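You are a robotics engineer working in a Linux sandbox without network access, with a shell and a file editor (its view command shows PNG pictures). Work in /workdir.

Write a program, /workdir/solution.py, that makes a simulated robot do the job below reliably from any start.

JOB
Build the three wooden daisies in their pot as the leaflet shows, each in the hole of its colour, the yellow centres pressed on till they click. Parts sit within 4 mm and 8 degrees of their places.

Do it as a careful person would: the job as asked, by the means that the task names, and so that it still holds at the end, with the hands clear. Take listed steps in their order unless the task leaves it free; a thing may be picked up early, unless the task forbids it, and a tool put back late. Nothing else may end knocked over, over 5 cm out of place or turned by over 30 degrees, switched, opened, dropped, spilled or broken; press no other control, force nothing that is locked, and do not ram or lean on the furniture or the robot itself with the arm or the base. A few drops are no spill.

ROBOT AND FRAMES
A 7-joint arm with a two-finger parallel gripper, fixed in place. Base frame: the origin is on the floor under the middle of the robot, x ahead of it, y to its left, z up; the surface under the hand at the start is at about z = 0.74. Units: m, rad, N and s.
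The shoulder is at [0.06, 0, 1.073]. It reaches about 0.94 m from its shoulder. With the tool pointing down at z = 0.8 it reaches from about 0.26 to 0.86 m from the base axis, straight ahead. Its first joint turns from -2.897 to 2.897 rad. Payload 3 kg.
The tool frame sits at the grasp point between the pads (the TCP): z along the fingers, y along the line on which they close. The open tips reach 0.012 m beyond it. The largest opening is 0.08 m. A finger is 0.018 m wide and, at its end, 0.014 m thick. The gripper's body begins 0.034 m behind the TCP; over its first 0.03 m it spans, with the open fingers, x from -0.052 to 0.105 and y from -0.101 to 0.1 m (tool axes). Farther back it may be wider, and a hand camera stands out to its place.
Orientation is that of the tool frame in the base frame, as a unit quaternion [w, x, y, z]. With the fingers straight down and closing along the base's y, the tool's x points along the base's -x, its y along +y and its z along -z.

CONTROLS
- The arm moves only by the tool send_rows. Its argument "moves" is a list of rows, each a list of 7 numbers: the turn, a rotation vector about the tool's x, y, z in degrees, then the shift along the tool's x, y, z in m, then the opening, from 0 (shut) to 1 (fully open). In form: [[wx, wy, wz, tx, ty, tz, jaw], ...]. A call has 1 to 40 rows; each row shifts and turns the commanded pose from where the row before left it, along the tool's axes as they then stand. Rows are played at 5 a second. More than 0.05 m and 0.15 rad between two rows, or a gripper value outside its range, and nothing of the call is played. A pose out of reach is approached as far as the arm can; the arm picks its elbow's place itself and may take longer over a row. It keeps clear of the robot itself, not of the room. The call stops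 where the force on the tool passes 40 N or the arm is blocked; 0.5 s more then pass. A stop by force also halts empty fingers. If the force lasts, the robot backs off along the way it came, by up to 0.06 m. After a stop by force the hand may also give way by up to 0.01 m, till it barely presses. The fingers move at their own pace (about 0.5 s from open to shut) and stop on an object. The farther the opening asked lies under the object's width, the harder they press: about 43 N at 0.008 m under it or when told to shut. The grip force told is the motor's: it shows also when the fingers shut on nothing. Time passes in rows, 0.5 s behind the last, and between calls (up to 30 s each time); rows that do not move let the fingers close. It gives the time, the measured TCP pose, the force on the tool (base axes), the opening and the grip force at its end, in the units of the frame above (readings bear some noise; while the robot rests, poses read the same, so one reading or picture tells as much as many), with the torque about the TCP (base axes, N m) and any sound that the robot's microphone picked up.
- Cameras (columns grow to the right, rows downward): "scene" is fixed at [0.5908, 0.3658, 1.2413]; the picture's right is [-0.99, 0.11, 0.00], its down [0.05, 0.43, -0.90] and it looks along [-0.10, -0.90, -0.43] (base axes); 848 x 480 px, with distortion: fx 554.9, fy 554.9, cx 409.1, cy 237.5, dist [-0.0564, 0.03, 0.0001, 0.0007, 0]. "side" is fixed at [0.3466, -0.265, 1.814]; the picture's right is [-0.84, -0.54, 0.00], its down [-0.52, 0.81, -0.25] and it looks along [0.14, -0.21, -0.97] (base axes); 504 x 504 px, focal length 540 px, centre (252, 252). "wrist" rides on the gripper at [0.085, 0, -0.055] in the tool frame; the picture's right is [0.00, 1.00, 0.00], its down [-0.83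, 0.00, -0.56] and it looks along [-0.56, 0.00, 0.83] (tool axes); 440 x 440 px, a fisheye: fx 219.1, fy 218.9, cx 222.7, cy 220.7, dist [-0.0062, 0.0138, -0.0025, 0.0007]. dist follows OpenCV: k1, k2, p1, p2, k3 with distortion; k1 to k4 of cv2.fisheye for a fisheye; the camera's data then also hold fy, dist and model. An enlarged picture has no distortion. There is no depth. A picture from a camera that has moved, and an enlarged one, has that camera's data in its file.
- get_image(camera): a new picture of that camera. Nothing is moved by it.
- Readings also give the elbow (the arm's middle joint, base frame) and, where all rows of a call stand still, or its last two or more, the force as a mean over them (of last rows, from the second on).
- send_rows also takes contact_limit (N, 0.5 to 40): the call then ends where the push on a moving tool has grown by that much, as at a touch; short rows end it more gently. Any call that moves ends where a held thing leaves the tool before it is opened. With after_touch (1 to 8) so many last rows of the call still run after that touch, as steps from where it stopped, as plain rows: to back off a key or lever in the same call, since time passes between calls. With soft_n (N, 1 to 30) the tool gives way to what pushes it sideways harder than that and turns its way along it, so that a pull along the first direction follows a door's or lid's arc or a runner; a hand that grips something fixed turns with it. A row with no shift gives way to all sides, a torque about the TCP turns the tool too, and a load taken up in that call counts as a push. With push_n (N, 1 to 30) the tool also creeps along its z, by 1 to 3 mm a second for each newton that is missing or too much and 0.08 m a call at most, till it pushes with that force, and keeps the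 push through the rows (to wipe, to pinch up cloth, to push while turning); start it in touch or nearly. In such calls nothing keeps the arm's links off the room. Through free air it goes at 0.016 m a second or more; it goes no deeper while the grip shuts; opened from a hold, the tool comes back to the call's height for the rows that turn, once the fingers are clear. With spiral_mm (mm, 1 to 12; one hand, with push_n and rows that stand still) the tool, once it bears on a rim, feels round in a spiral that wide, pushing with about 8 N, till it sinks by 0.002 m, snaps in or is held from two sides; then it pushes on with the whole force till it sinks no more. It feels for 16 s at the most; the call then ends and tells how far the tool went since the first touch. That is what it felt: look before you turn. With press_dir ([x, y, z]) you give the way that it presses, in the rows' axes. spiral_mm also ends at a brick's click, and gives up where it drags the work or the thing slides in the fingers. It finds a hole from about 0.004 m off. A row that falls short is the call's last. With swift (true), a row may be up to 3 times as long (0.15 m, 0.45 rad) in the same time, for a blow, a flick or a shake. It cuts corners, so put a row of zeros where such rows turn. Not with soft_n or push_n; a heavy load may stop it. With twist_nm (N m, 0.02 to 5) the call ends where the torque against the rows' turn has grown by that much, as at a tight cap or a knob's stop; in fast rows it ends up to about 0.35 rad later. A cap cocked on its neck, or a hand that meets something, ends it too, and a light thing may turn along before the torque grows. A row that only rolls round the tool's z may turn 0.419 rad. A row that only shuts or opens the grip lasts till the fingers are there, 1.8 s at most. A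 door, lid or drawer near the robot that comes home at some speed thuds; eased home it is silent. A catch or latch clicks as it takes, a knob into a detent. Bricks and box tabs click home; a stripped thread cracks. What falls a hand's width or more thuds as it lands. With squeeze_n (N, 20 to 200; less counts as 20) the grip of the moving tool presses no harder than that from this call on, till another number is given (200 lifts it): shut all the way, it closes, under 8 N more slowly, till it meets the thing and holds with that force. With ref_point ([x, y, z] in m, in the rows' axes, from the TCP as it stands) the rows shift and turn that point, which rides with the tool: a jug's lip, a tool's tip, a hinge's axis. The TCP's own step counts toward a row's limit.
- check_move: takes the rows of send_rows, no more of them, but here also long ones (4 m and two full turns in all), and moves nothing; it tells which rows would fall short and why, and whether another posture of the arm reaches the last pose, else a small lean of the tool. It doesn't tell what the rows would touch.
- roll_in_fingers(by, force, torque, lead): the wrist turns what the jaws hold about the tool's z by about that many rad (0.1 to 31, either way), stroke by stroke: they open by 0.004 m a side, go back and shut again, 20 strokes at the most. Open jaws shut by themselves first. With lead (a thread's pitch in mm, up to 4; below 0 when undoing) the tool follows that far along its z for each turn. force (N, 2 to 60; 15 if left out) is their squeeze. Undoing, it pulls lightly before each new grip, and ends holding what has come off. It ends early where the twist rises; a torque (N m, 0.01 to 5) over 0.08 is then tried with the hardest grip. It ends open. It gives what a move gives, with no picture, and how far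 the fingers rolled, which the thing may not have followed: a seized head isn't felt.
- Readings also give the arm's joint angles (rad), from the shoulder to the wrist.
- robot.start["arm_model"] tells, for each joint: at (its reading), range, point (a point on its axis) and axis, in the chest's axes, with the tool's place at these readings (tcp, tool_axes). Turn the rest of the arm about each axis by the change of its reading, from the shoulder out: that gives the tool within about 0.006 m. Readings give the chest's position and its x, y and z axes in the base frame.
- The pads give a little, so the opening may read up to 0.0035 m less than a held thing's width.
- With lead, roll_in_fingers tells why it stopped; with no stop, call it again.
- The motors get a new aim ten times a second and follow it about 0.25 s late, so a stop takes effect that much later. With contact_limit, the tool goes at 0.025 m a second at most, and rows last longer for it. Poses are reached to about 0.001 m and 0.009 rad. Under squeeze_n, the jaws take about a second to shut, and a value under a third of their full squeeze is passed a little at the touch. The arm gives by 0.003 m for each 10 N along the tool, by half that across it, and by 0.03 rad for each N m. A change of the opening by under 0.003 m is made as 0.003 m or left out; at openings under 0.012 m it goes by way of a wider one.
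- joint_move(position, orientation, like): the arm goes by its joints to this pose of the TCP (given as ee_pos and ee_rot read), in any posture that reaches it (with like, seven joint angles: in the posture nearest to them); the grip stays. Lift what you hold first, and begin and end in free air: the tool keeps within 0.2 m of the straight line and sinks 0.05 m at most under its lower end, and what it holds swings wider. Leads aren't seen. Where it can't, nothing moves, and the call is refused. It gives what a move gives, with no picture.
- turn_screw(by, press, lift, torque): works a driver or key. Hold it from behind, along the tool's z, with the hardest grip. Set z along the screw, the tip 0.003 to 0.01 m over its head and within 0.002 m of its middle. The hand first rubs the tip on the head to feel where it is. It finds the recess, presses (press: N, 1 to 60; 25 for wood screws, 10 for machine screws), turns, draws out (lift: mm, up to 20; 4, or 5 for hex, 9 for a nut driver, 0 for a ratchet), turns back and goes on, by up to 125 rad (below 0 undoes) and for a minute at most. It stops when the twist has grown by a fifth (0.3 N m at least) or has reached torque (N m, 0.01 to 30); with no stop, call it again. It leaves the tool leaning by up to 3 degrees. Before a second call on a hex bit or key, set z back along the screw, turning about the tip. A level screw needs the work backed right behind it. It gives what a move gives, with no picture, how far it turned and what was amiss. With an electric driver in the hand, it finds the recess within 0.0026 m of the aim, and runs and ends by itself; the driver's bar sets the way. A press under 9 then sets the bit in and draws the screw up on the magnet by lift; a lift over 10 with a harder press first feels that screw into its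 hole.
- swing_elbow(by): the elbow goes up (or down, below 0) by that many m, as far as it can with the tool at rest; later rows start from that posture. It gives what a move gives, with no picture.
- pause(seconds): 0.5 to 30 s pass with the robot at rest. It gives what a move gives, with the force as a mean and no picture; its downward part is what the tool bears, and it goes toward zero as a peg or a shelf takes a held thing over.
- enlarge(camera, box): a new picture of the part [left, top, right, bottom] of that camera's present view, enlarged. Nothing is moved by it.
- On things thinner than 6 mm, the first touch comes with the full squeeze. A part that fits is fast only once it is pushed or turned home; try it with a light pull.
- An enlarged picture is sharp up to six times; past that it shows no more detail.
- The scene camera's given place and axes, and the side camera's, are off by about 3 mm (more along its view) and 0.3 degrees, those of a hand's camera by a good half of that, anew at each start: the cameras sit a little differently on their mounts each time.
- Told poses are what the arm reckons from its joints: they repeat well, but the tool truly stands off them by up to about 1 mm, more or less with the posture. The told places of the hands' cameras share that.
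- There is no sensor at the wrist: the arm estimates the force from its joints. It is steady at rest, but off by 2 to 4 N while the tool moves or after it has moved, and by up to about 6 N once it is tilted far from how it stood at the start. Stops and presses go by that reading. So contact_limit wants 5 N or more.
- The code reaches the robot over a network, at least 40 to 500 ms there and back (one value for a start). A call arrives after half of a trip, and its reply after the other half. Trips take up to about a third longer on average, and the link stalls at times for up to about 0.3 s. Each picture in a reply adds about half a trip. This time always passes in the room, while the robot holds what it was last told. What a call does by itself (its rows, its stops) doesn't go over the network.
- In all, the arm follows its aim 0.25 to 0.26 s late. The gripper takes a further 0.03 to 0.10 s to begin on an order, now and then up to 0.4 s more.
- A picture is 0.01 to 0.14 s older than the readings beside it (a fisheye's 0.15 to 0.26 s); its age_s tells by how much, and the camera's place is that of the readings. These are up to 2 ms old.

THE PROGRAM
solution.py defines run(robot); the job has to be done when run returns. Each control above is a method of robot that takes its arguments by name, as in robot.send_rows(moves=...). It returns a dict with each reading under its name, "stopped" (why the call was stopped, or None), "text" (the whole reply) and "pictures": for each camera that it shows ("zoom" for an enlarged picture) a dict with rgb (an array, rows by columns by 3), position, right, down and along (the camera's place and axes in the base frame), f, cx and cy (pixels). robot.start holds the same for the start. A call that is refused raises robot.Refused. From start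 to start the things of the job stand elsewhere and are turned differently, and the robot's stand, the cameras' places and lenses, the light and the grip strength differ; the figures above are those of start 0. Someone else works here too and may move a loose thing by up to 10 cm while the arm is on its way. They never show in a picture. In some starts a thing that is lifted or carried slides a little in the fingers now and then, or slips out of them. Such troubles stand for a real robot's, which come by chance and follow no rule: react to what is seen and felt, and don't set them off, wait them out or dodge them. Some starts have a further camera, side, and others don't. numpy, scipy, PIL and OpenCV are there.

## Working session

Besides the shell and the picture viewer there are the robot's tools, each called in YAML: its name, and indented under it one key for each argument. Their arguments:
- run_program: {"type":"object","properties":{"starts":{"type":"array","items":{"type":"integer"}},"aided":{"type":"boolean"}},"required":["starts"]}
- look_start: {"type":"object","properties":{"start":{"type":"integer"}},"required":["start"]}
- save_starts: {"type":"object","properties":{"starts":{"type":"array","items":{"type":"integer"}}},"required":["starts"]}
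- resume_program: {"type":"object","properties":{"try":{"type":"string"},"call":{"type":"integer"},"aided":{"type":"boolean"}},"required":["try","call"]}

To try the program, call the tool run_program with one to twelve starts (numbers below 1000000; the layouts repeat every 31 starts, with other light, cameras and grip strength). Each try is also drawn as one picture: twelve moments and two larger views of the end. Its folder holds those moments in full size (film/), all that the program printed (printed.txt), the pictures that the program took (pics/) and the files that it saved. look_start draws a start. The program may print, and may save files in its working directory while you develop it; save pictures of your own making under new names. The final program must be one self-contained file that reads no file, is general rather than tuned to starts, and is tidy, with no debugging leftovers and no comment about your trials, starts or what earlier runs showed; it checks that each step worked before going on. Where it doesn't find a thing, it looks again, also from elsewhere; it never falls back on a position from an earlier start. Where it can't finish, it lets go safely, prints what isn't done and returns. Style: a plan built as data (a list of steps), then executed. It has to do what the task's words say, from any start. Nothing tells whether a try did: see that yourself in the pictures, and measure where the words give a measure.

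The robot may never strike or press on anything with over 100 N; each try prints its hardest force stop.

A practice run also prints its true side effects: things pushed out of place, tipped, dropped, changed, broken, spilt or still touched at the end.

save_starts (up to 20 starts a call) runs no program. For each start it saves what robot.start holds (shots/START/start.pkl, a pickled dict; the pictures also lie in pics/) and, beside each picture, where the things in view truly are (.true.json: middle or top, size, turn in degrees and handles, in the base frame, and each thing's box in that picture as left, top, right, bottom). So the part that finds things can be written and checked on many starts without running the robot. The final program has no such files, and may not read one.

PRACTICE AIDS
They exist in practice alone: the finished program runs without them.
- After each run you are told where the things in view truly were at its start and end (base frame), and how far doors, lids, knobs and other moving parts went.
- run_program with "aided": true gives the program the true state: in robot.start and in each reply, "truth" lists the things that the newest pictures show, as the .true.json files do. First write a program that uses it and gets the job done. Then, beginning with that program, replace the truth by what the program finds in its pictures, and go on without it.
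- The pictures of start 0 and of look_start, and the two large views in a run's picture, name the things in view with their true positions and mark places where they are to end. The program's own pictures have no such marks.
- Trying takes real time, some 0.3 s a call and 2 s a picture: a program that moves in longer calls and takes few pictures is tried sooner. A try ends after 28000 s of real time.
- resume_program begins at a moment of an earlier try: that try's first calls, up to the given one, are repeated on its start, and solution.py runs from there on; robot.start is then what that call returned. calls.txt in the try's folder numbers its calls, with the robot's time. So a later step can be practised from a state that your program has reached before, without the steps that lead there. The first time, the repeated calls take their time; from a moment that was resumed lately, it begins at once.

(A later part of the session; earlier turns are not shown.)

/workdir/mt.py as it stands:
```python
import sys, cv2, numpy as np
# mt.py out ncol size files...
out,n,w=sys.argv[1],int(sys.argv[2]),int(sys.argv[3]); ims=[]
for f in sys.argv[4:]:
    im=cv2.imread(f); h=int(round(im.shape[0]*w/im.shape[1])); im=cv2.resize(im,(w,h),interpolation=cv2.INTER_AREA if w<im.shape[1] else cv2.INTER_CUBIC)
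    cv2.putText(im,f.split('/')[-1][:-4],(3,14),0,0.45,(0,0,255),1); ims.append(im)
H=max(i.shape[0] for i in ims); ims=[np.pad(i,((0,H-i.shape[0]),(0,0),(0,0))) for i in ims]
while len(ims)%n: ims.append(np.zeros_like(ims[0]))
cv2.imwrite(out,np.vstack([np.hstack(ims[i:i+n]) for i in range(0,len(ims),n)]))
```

```bash
cd /workdir; grep -v "rows " runs/011_start1/log.txt | cut -c1-230; wc -l dev/p*.py
```

```text
[    2 c3]   fit#1 find_pot POT n=1 score 0.83 [680.4  70.1 806.8] lean 0.0 spin -89.8 moved [-0.26  0.12  1.81] [-0.    0.    0.17] 
[    2 c3]   route to [ 667.6  -72.3 1053. ] head -7 tilt -15 roll -0 [0, 16, 0] 0.0s
[    4 c6]   fit#2 measure_mount OPEN_FINGERTIPS n=2 score 0.83 [ 668.6  -73.5 1054.6] lean 165.0 spin -7.3 moved [ 1.12 -1.21  1.8 ] [ 0.  0. -0.] 
[    5 c8]   route to [ 667.6  127.  1053. ] head 12 tilt -15 roll 0 [0, 20, 0] 0.0s
[    9 c14]   route to [ 673.3  339.2 1053. ] head 29 tilt -15 roll 0 [0, 22, 0] 0.0s
[   13 c20]   fit#3 survey POT n=3 score 0.81 [679.9  70.7 805. ] lean 0.0 spin -89.8 moved [-0.52  0.59 -1.77] [-0.    0.   -0.06] 
[   13 c20]   fit#4 survey BOARD n=3 score 0.62 [699.2  70.1 749. ] lean 0.0 spin -89.9 moved [-0.69 -0.58 -0.  ] [-0.    0.   -0.04] 
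[   13 c20]   fit#5 find_stems blue stem n=2 score 0.44 [798.8 360.7 753. ] lean 0.3 spin -0.0 moved [0.29 0.35 0.  ] [ 0.16  0.2  -0.  ] err [ -1.   140.58   0.05] (true yaw -90.0 tilt 0)
[   13 c20]   fit#6 find_stems pink stem n=2 score 0.47 [799.2 360.7 753.1] lean 0.6 spin -0.0 moved [0.66 0.36 0.02] [-0.06  0.55 -0.  ] err [-0.17 70.81  0.06] (true yaw -90.0 tilt 0)
[   13 c20]   fit#7 find_stems white stem n=2 score 0.67 [799.3 360.8 753. ] lean 0.1 spin 0.0 moved [ 0.74  0.37 -0.04] [ 0.08 -0.03  0.  ] err [-0.77  0.64  0.01] (true yaw -90.0 tilt 0)
[   13 c20]   fit#8 find_stems blue stem n=2 score 0.49 [799.  290.8 753. ] lean 0.2 spin 0.0 moved [ 0.3   0.41 -0.02] [ 0.14 -0.1   0.  ] err [-1.08 70.67  0.03] (true yaw -90.0 tilt 0)
[   13 c20]   fit#9 find_stems pink stem n=2 score 0.65 [798.8 290.6 753.1] lean 0.1 spin -0.0 moved [0.09 0.25 0.03] [-0.04  0.14 -0.  ] err [-1.04  0.68  0.07] (true yaw -90.0 tilt 0)
[   13 c20]   fit#10 find_stems white stem n=2 score 0.49 [799.  290.8 753. ] lean 0.2 spin 0.0 moved [ 0.34  0.46 -0.  ] [ 0.18 -0.12  0.  ] err [ -1.13 -69.41   0.04] (true yaw -90.0 tilt 0)
[   13 c20]   fit#11 find_stems blue stem n=2 score 0.65 [799.5 221.  752.8] lean 0.1 spin 0.0 moved [ 0.64  0.58 -0.21] [ 0.06 -0.02  0.  ] err [-0.5   0.91 -0.17] (true yaw -90.0 tilt 0)
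[   13 c20]   fit#12 find_stems pink stem n=2 score 0.32 [799.6 220.8 753. ] lean 0.2 spin -0.0 moved [ 0.76  0.44 -0.  ] [-0.12 -0.19 -0.  ] err [ -0.59 -69.05   0.04] (true yaw -90.0 tilt 0)
[   13 c20]   fit#13 find_stems white stem n=2 score 0.30 [800. 221. 753.] lean 0.7 spin 0.0 moved [1.16 0.61 0.  ] [ 0.09 -0.69  0.  ] err [  -0.93 -139.14    0.04] (true yaw -90.0 tilt 0)
[   13 c20]   fit#14 find_leaflet LEAFLET n=3 score 0.46 [886.5 212.8 740. ] lean 0.0 spin -90.5 moved [ 0.65 -7.76  0.  ] [ 0.   -0.   -0.59] 
[   13 c20]   fit#15 find_leaflet LEAFLET n=3 score 0.47 [886.5 207.  740. ] lean 0.0 spin -90.4 moved [ 0.53 11.38  0.  ] [ 0.   -0.   -0.56] 
[   13 c20]   fit#16 find_leaflet LEAFLET n=3 score 0.45 [886.2 168.8 740. ] lean 0.0 spin -90.4 moved [ 0.23 -1.82  0.  ] [ 0.   -0.   -0.52] 
[   14 c20]   fit#17 find_leaflet LEAFLET n=3 score 0.49 [886.  143.6 740. ] lean 0.0 spin -90.4 moved [-0.01 -1.97  0.  ] [ 0.    0.   -0.51] 
[   14 c20]   fit#18 find_leaflet LEAFLET n=3 score 0.79 [885.4 101.1 740. ] lean 0.0 spin -90.2 moved [ -0.72 -19.46   0.  ] [ 0.    0.   -0.38] 
[   14 c20]   fit#19 find_leaflet LEAFLET n=3 score 0.79 [885.4 101.1 740. ] lean 0.0 spin -90.2 moved [-0.78  5.52  0.  ] [ 0.    0.   -0.38] 
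[   14 c20]   fit#20 find_leaflet LEAFLET n=3 score 0.53 [885.6  67.9 740. ] lean 0.0 spin -90.3 moved [-0.59 -2.69 -0.  ] [-0.    0.   -0.45] 
[   14 c20]   fit#21 find_leaflet LEAFLET n=3 score 0.48 [885.4  36.8 740. ] lean 0.0 spin -90.3 moved [-0.85 -8.77 -0.  ] [ 0.    0.   -0.48] 
[   14 c20]   fit#22 find_leaflet LEAFLET n=3 score 0.47 [885.3  19.6 740. ] lean 0.0 spin -90.3 moved [-1.03 -0.97  0.  ] [ 0.    0.   -0.45] 
[   14 c20]   fit#23 find_leaflet LEAFLET n=3 score 0.45 [885.1  -8.6 740. ] lean 0.0 spin -90.5 moved [-1.35 -4.16 -0.  ] [-0.   -0.   -0.61] 
[   14 c20]   fit#24 find_leaflet LEAFLET n=3 score 0.38 [884.9 -35.2 740. ] lean 0.0 spin -90.3 moved [-1.55 -5.83  0.  ] [ 0.    0.   -0.43] 
[   14 c20]   fit#25 find_leaflet LEAFLET n=3 score 0.37 [884.7 -60.6 740. ] lean 0.0 spin -90.3 moved [-1.83 -6.22  0.  ] [ 0.    0.   -0.49] 
[   14 c20]   fit#26 find_leaflet LEAFLET n=3 score 0.37 [884.8 -67.7 740. ] lean 0.0 spin -90.3 moved [-1.84 11.69 -0.  ] [-0.   -0.   -0.44] 
[   14 c20]   route to [ 625.2  343.6 1013.5] head 31 tilt -15 roll -0 [0, 7, 0] 0.0s
[   20 c30]   route to [ 668.8   64.7 1013.5] head 6 tilt -15 roll -0 [0, 29, 0] 0.0s
[   29 c43]   route to [ 691.2 -185.6 1013.5] head -16 tilt -15 roll -0 [0, 26, 0] 0.0s
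[   36 c52]   fit#27 identify large pink bloom n=2 score 0.73 [ 700.7 -296.8  747.2] lean 0.2 spin 28.8 moved [ 0.04 -0.02  0.06] [-0.21 -0.14  0.1 ] err [ 0.73  0.15 -1.75] (true yaw 173.0 tilt 0)
[   36 c52] identify pink 2 at [368.65   1.23   8.  ] area 2853 len 64 -> large pink bloom 0.2s
[   36 c52]   fit#28 identify large blue bloom n=2 score 0.75 [ 820.7 -134.8  748. ] lean 0.3 spin 40.1 moved [ 0.04  0.01 -0.03] [-0.05 -0.09 -0.  ] err [ 0.65  1.19 -0.99] (true yaw -32.0 tilt 0)
[   36 c52] identify blue 2 at [209.71 115.29   8.  ] area 2012 len 62 -> large blue bloom 0.2s
[   37 c52]   fit#29 identify large white bloom n=2 score 0.80 [ 819.2 -291.3  747.5] lean 0.2 spin 12.8 moved [ 0.05 -0.02 -0.04] [ 0.03 -0.08  0.05] err [ 1.18  0.69 -1.52] (true yaw 85.0 tilt 0)
[   37 c52] identify white 2 at [367.29 121.29   8.  ] area 2081 len 56 -> large white bloom 0.3s
[   37 c52]   fit#30 identify leaf sleeve n=3 score 0.60 [798.9  65.2 748.8] lean 0.4 spin 112.0 moved [ 0.34 -0.   -0.51] [ 0.21  0.56 -0.34] err [-0.13  1.29 -0.18] (true yaw -68.0 tilt 0)
[   37 c52] identify green 3 at [ 13.33 104.54   8.  ] area 929 len 56 -> leaf sleeve 0.6s
[   38 c52]   fit#31 identify leaf sleeve n=2 score 0.63 [758.4 288.2 749.2] lean 0.6 spin 81.0 moved [ 0.05 -0.02 -0.03] [-0.09  0.1  -0.09] err [-0.61  1.05  0.19] (true yaw -100.0 tilt 0)
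[   38 c52] identify green 2 at [-215.83   63.13    8.  ] area 1060 len 56 -> leaf sleeve 0.6s
[   38 c52]   fit#32 identify leaf sleeve n=2 score 0.60 [690.3 325.7 749.7] lean 0.7 spin 75.6 moved [ 0.   -0.02  0.01] [-0.03  0.02 -0.01] err [-0.75  0.6   0.68] (true yaw -105.0 tilt 0)
[   38 c52] identify green 2 at [-254.8    -5.69    8.  ] area 904 len 56 -> leaf sleeve 0.6s
[   39 c52]   fit#33 identify yellow centre n=3 score 0.56 [589.5 220.3 749.2] lean 0.8 spin 7.4 moved [ 0.18  0.25 -0.74] [-1.85  1.05  3.58] err [-0.41  0.39  0.73] (true yaw -90.0 tilt 0)
[   39 c52] identify yellow 3 at [-150.39 -109.28    8.  ] area 225 len 17 -> yellow centre 0.4s
[   39 c52]   fit#34 identify yellow centre n=2 score 0.70 [598.7 309.5 749.5] lean 1.6 spin 2.1 moved [ 0.   -0.04  0.03] [-0.19  0.29  2.02] err [-0.55  0.48  0.97] (true yaw -153.0 tilt 0)
[   39 c52] identify yellow 2 at [-238.27 -100.5     8.  ] area 230 len 17 -> yellow centre 0.4s
[   40 c52]   fit#35 identify yellow centre n=2 score 0.53 [479.6 351.1 749.7] lean 95.2 spin 9.6 moved [-0.07 -0.16  0.12] [-1.61  1.05 -0.63] err [-0.89 -0.1  -0.02] (true yaw -92.0 tilt 90)
[   40 c52] identify yellow 2 at [-278.95 -210.73    8.  ] area 214 len 18 -> yellow centre 0.4s
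[   41 c52]   fit#36 identify small white bloom n=1 score 0.51 [882.4 206.2 746.9] lean 43.7 spin 24.0 moved [-0.08 -0.25  0.08] [ 0.    0.64 -1.03] err [200.14 296.2   -9.25] (true yaw -90.0 tilt 0)
[   41 c52] identify white 1 at [-137.22  182.79    8.  ] area 313 len 27 -> small white bloom 1.6s
[   43 c52] identify white 1 at [174.37 180.74   8.  ] area 241 len 26 -> None 1.6s
[   43 c52]   pic#37
[   44 c52] identify white 1 at [ 103.06 -115.76    8.  ] area 99 len 31 -> None 1.4s
[   44 c52]   pic#38
[   46 c52] identify pink 1 at [264.48 -13.45   8.  ] area 92 len 25 -> None 1.5s
[   46 c52]   pic#39
[   47 c52]   fit#40 identify small white bloom n=1 score 0.56 [ 726.9 -318.5  754.4] lean 40.5 spin -73.4 moved [0.06 0.03 0.02] [0.   0.05 0.46] err [  41.95 -231.09   -1.54] (true yaw -90.0 tilt 0)
[   47 c52] identify white 1 at [400.97  30.85   8.  ] area 90 len 30 -> small white bloom 1.5s
[   48 c52] identify blue 1 at [ 59.42 -48.24   8.  ] area 90 len 75 -> None 0.8s
[   48 c52]   pic#41
[   48 c52]   route to [ 670.4 -288.7  956.8] head 16 tilt -15 roll 0 [0, 13, 0] 0.0s
[   57 c56]   route to [775.  -48.6 956.8] head 38 tilt -15 roll 0 [0, 27, 0] 0.0s
[   61 c61]   route to [757.2 197.7 941.7] head 60 tilt -0 roll 0 [0, 25, 0] 0.0s
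[   64 c64]   route to [592.  389.6 956.8] head 78 tilt -15 roll 0 [0, 26, 0] 0.0s
[   68 c69] identify white 1 at [415.54 -11.54   8.  ] area 1845 len 135 -> None 0.0s
[   68 c69]   pic#42
[   69 c69]   fit#43 identify large white bloom n=1 score 0.45 [881.7 -68.3 737. ] lean 46.0 spin 6.6 moved [ 1.61  1.8  -1.91] [ 0.14  0.53 -2.92] err [ 68.71 223.67 -14.12] (true yaw 85.0 tilt 0)
[   69 c69] identify white 1 at [145.78 182.95   8.  ] area 1256 len 87 -> large white bloom 0.8s
[   70 c69]   fit#44 identify large white bloom n=1 score 0.39 [882.4 258.7 744.5] lean 39.6 spin -5.2 moved [0.05 2.2  0.04] [ 1.22  0.81 -2.3 ] err [ 68.57 549.15  -6.13] (true yaw 85.0 tilt 0)
[   70 c69] identify white 1 at [-174.32  182.71    8.  ] area 965 len 77 -> large white bloom 0.8s
[   71 c69]   fit#45 identify small white bloom n=1 score 0.55 [886.7 161.4 743.6] lean 42.2 spin 26.3 moved [ 1.1   0.14 -1.13] [0.3  0.23 0.11] err [204.43 251.36 -12.43] (true yaw -90.0 tilt 0)
[   71 c69] identify white 1 at [-87.66 180.37   8.  ] area 610 len 36 -> small white bloom 1.5s
[   73 c69]   fit#46 identify small white bloom n=1 score 0.45 [882.5 294.9 746.8] lean 38.7 spin 21.4 moved [-0.06 -0.01  0.05] [-0.04  0.13 -0.44] err [199.95 385.04  -9.05] (true yaw -90.0 tilt 0)
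[   73 c69] identify white 1 at [-230.37  183.2     8.  ] area 472 len 29 -> small white bloom 1.6s
[   73 c69]   fit#47 identify yellow centre n=1 score 0.48 [479.7 350.3 749.6] lean 93.4 spin -5.4 moved [-1.2   1.35 -0.55] [ 2.05  3.72 -1.02] err [-0.79 -0.91  0.21] (true yaw -92.0 tilt 90)
[   73 c69] identify yellow 1 at [-268.22 -204.08    8.  ] area 248 len 22 -> yellow centre 0.2s
[   75 c69] identify white 1 at [269.86 -97.86   8.  ] area 97 len 24 -> None 1.5s
[   75 c69]   pic#48
[   75 c69]   fit#49 identify yellow centre n=1 score 0.83 [598.1 306.7 750.3] lean 3.4 spin -8.4 moved [-0.19  0.82 -0.52] [-0.11  0.45  0.75] err [-1.11 -1.88  1.8 ] (true yaw -153.0 tilt 0)
[   75 c69] identify yellow 1 at [-224.97  -97.88    8.  ] area 86 len 14 -> yellow centre 0.2s
[   75 c69]   route to [417.8 464.  956.8] head 10 tilt -15 roll -0 [0, 26, 0] 0.0s
[   81 c72]   route to [419.3 178.3 956.8] head -17 tilt -15 roll -0 [0, 29, 0] 0.0s
[   86 c76]   route to [ 488.2 -201.7  956.8] head -68 tilt -15 roll -0 [0, 39, 0] 0.0s
[   92 c85]   route to [ 763.6 -254.3  941.7] head -64 tilt -0 roll 0 [0, 29, 0] 0.0s
[   96 c89]   route to [773.7  88.  956.8] head -35 tilt -15 roll -0 [0, 35, 0] 0.0s
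[  101 c94]   route to [690.1 445.6 913.5] head -11 tilt 15 roll -0 [0, 37, 0] 0.0s
[  105 c97] identify white 1 at [-353.55 -124.39    8.  ] area 2876 len 150 -> None 0.0s
[  105 c97]   pic#50
[  106 c97] identify white 1 at [  79.9  -438.81    8.  ] area 2122 len 70 -> None 0.9s
[  106 c97]   pic#51
[  107 c97]   fit#52 identify large white bloom n=1 score 0.46 [878.7 -72.7 740. ] lean 57.8 spin 14.7 moved [ 0.95  1.01 -1.82] [-0.07  0.71  0.4 ] err [ 66.63 219.41 -12.25] (true yaw 85.0 tilt 0)
[  107 c97] identify white 1 at [145.94 185.64   8.  ] area 608 len 77 -> large white bloom 1.0s
[  108 c97]   fit#53 identify large white bloom n=1 score 0.47 [877.2 208.8 745. ] lean 58.4 spin 26.1 moved [ 0.09  1.11 -0.25] [0.1  0.18 0.17] err [ 65.16 500.74  -7.38] (true yaw 85.0 tilt 0)
[  108 c97] identify white 1 at [-132.78  188.2     8.  ] area 338 len 85 -> large white bloom 1.0s
[  108 c97] identify white 1 at [ 195.21 -172.47    8.  ] area 200 len 132 -> None 0.0s
[  108 c97]   pic#54
[  110 c97] identify white 1 at [178.34 243.09   8.  ] area 180 len 40 -> None 1.7s
[  110 c97]   pic#55
[  110 c97] identify white 1 at [   0.69 -172.      8.  ] area 126 len 85 -> None 0.8s
[  110 c97]   pic#56
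[  112 c97]   fit#57 identify small pink bloom n=1 score 0.16 [ 684.1 -153.5  758.6] lean 43.4 spin -68.2 moved [-0.02 -0.42 -0.38] [ 0.2  -0.12 -1.35] err [-0.91 18.75  2.49] (true yaw -90.0 tilt 0)
[  112 c97] identify pink 1 at [225.14 -13.9    8.  ] area 122 len 22 -> None 1.9s
[  112 c97]   pic#58
[  113 c97] identify white 1 at [ -62.01 -174.85    8.  ] area 119 len 82 -> None 0.9s
[  113 c97]   pic#59
[  115 c97]   fit#60 identify large white bloom n=1 score 0.44 [ 555.2 -319.   752.6] lean 54.6 spin -78.8 moved [ 0.21 -0.5  -0.71] [-0.    0.02  0.17] err [-262.79  -32.71    0.67] (true yaw 85.0 tilt 0)
[  115 c97] identify white 1 at [ 403.23 -146.16    8.  ] area 106 len 55 -> large white bloom 1.6s
[  115 c97]   fit#61 identify yellow centre n=1 score 0.61 [491.6 360.8 737.9] lean 70.1 spin -103.0 moved [ 1.15  1.07 -2.49] [ 2.41 -4.39 -1.8 ] err [ 1.69  3.05 -8.51] (true yaw -92.0 tilt 90)
[  115 c97] identify yellow 1 at [-272.65 -221.2     8.  ] area 104 len 17 -> yellow centre 0.2s
[  115 c97]   fit#62 identify small white bloom n=1 score 0.50 [900.6 302.  739. ] lean 15.0 spin 51.4 moved [0.04 0.1  0.09] [ 0.81 -0.39 -0.27] err [216.05 391.03 -16.11] (true yaw -90.0 tilt 0)
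[  115 c97] identify white 1 at [-229.68  191.59    8.  ] area 99 len 21 -> small white bloom 0.2s
[  116 c97] identify white 1 at [ 303.17 -172.73    8.  ] area 88 len 73 -> None 0.9s
[  116 c97]   pic#63
[  118 c97] identify white 1 at [ 321.37 -282.62    8.  ] area 88 len 14 -> None 1.8s
[  118 c97]   pic#64
[  119 c97] identify blue 1 at [ 49.21 -65.38   8.  ] area 86 len 66 -> None 1.0s
[  119 c97]   pic#65
[  119 c97] PRINT mount [0.75 1.07 2.06] bal [1. 1. 1.] missing {'small pink bloom'} 20
[  119 c97] PRINT board [699.2  70.1 749. ] lean 0.0 spin -89.9 leaflet [-30.5 186.2  -9. ] lean 0.0 spin -0.4
[  119 c97] white stem [799.3 360.8 753. ] lean 0.1 spin 0.0 err [-0.77  0.64  0.01] (true yaw -90.0 tilt 0)
[  119 c97] pink stem [798.8 290.6 753.1] lean 0.1 spin -0.0 err [-1.04  0.68  0.07] (true yaw -90.0 tilt 0)
[  119 c97] blue stem [799.5 221.  752.8] lean 0.1 spin 0.0 err [-0.5   0.91 -0.17] (true yaw -90.0 tilt 0)
[  119 c97] large pink bloom [ 700.7 -296.8  747.2] lean 0.2 spin 28.8 err [ 0.73  0.15 -1.75] (true yaw 173.0 tilt 0)
[  119 c97] large blue bloom [ 820.7 -134.8  748. ] lean 0.3 spin 40.1 err [ 0.65  1.19 -0.99] (true yaw -32.0 tilt 0)
[  119 c97] large white bloom [ 819.2 -291.3  747.5] lean 0.2 spin 12.8 err [ 1.18  0.69 -1.52] (true yaw 85.0 tilt 0)
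[  119 c97] leaf sleeve [798.9  65.2 748.8] lean 0.4 spin 112.0 err [-0.13  1.29 -0.18] (true yaw -68.0 tilt 0)
[  119 c97] leaf sleeve [758.4 288.2 749.2] lean 0.6 spin 81.0 err [-0.61  1.05  0.19] (true yaw -100.0 tilt 0)
[  119 c97] leaf sleeve [690.3 325.7 749.7] lean 0.7 spin 75.6 err [-0.75  0.6   0.68] (true yaw -105.0 tilt 0)
[  119 c97] yellow centre [589.5 220.3 749.2] lean 0.8 spin 25.3 err [-0.41  0.39  0.73] (true yaw -90.0 tilt 0)
[  119 c97] small white bloom [ 726.9 -318.5  754.4] lean 40.5 spin -73.4 err [  41.95 -231.09   -1.54] (true yaw -90.0 tilt 0)
[  119 c97] large white bloom [882.4 258.7 744.5] lean 39.6 spin -5.2 err [ 68.57 549.15  -6.13] (true yaw 85.0 tilt 0)
[  119 c97] small white bloom [886.7 161.4 743.6] lean 42.2 spin 26.3 err [204.43 251.36 -12.43] (true yaw -90.0 tilt 0)
[  119 c97] small white bloom [882.5 294.9 746.8] lean 38.7 spin 21.4 err [199.95 385.04  -9.05] (true yaw -90.0 tilt 0)
[  119 c97] yellow centre [598.1 306.7 750.3] lean 3.4 spin 116.4 err [-1.11 -1.88  1.8 ] (true yaw -153.0 tilt 0)
[  119 c97] large white bloom [878.7 -72.7 740. ] lean 57.8 spin 14.7 err [ 66.63 219.41 -12.25] (true yaw 85.0 tilt 0)
[  119 c97] large white bloom [877.2 208.8 745. ] lean 58.4 spin 26.1 err [ 65.16 500.74  -7.38] (true yaw 85.0 tilt 0)
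[  119 c97] large white bloom [ 555.2 -319.   752.6] lean 54.6 spin -78.8 err [-262.79  -32.71    0.67] (true yaw 85.0 tilt 0)
[  119 c97] yellow centre [491.6 360.8 737.9] lean 70.1 spin -105.9 err [ 1.69  3.05 -8.51] (true yaw -92.0 tilt 90)
[  119 c97] small white bloom [900.6 302.  739. ] lean 15.0 spin 51.4 err [216.05 391.03 -16.11] (true yaw -90.0 tilt 0)
  335 dev/p1_geom.py
  204 dev/p2_vision.py
  257 dev/p3_plan.py
  287 dev/p4_robot.py
  171 dev/p5_job.py
 1254 total
```

```bash
cd /workdir/runs/011_start1/fits; python3 ../../../mt.py /tmp/a.png 6 300 036.jpg 037.jpg 038.jpg 040.jpg 041.jpg 042.jpg 043.jpg 045.jpg 048.jpg 050.jpg 051.jpg 054.jpg 055.jpg 060.jpg 061.jpg 062.jpg 047.jpg 064.jpg; python3 ../../../mt.py /tmp/b.png 1 1320 004.jpg 018.jpg
```

```text
(no output)
```

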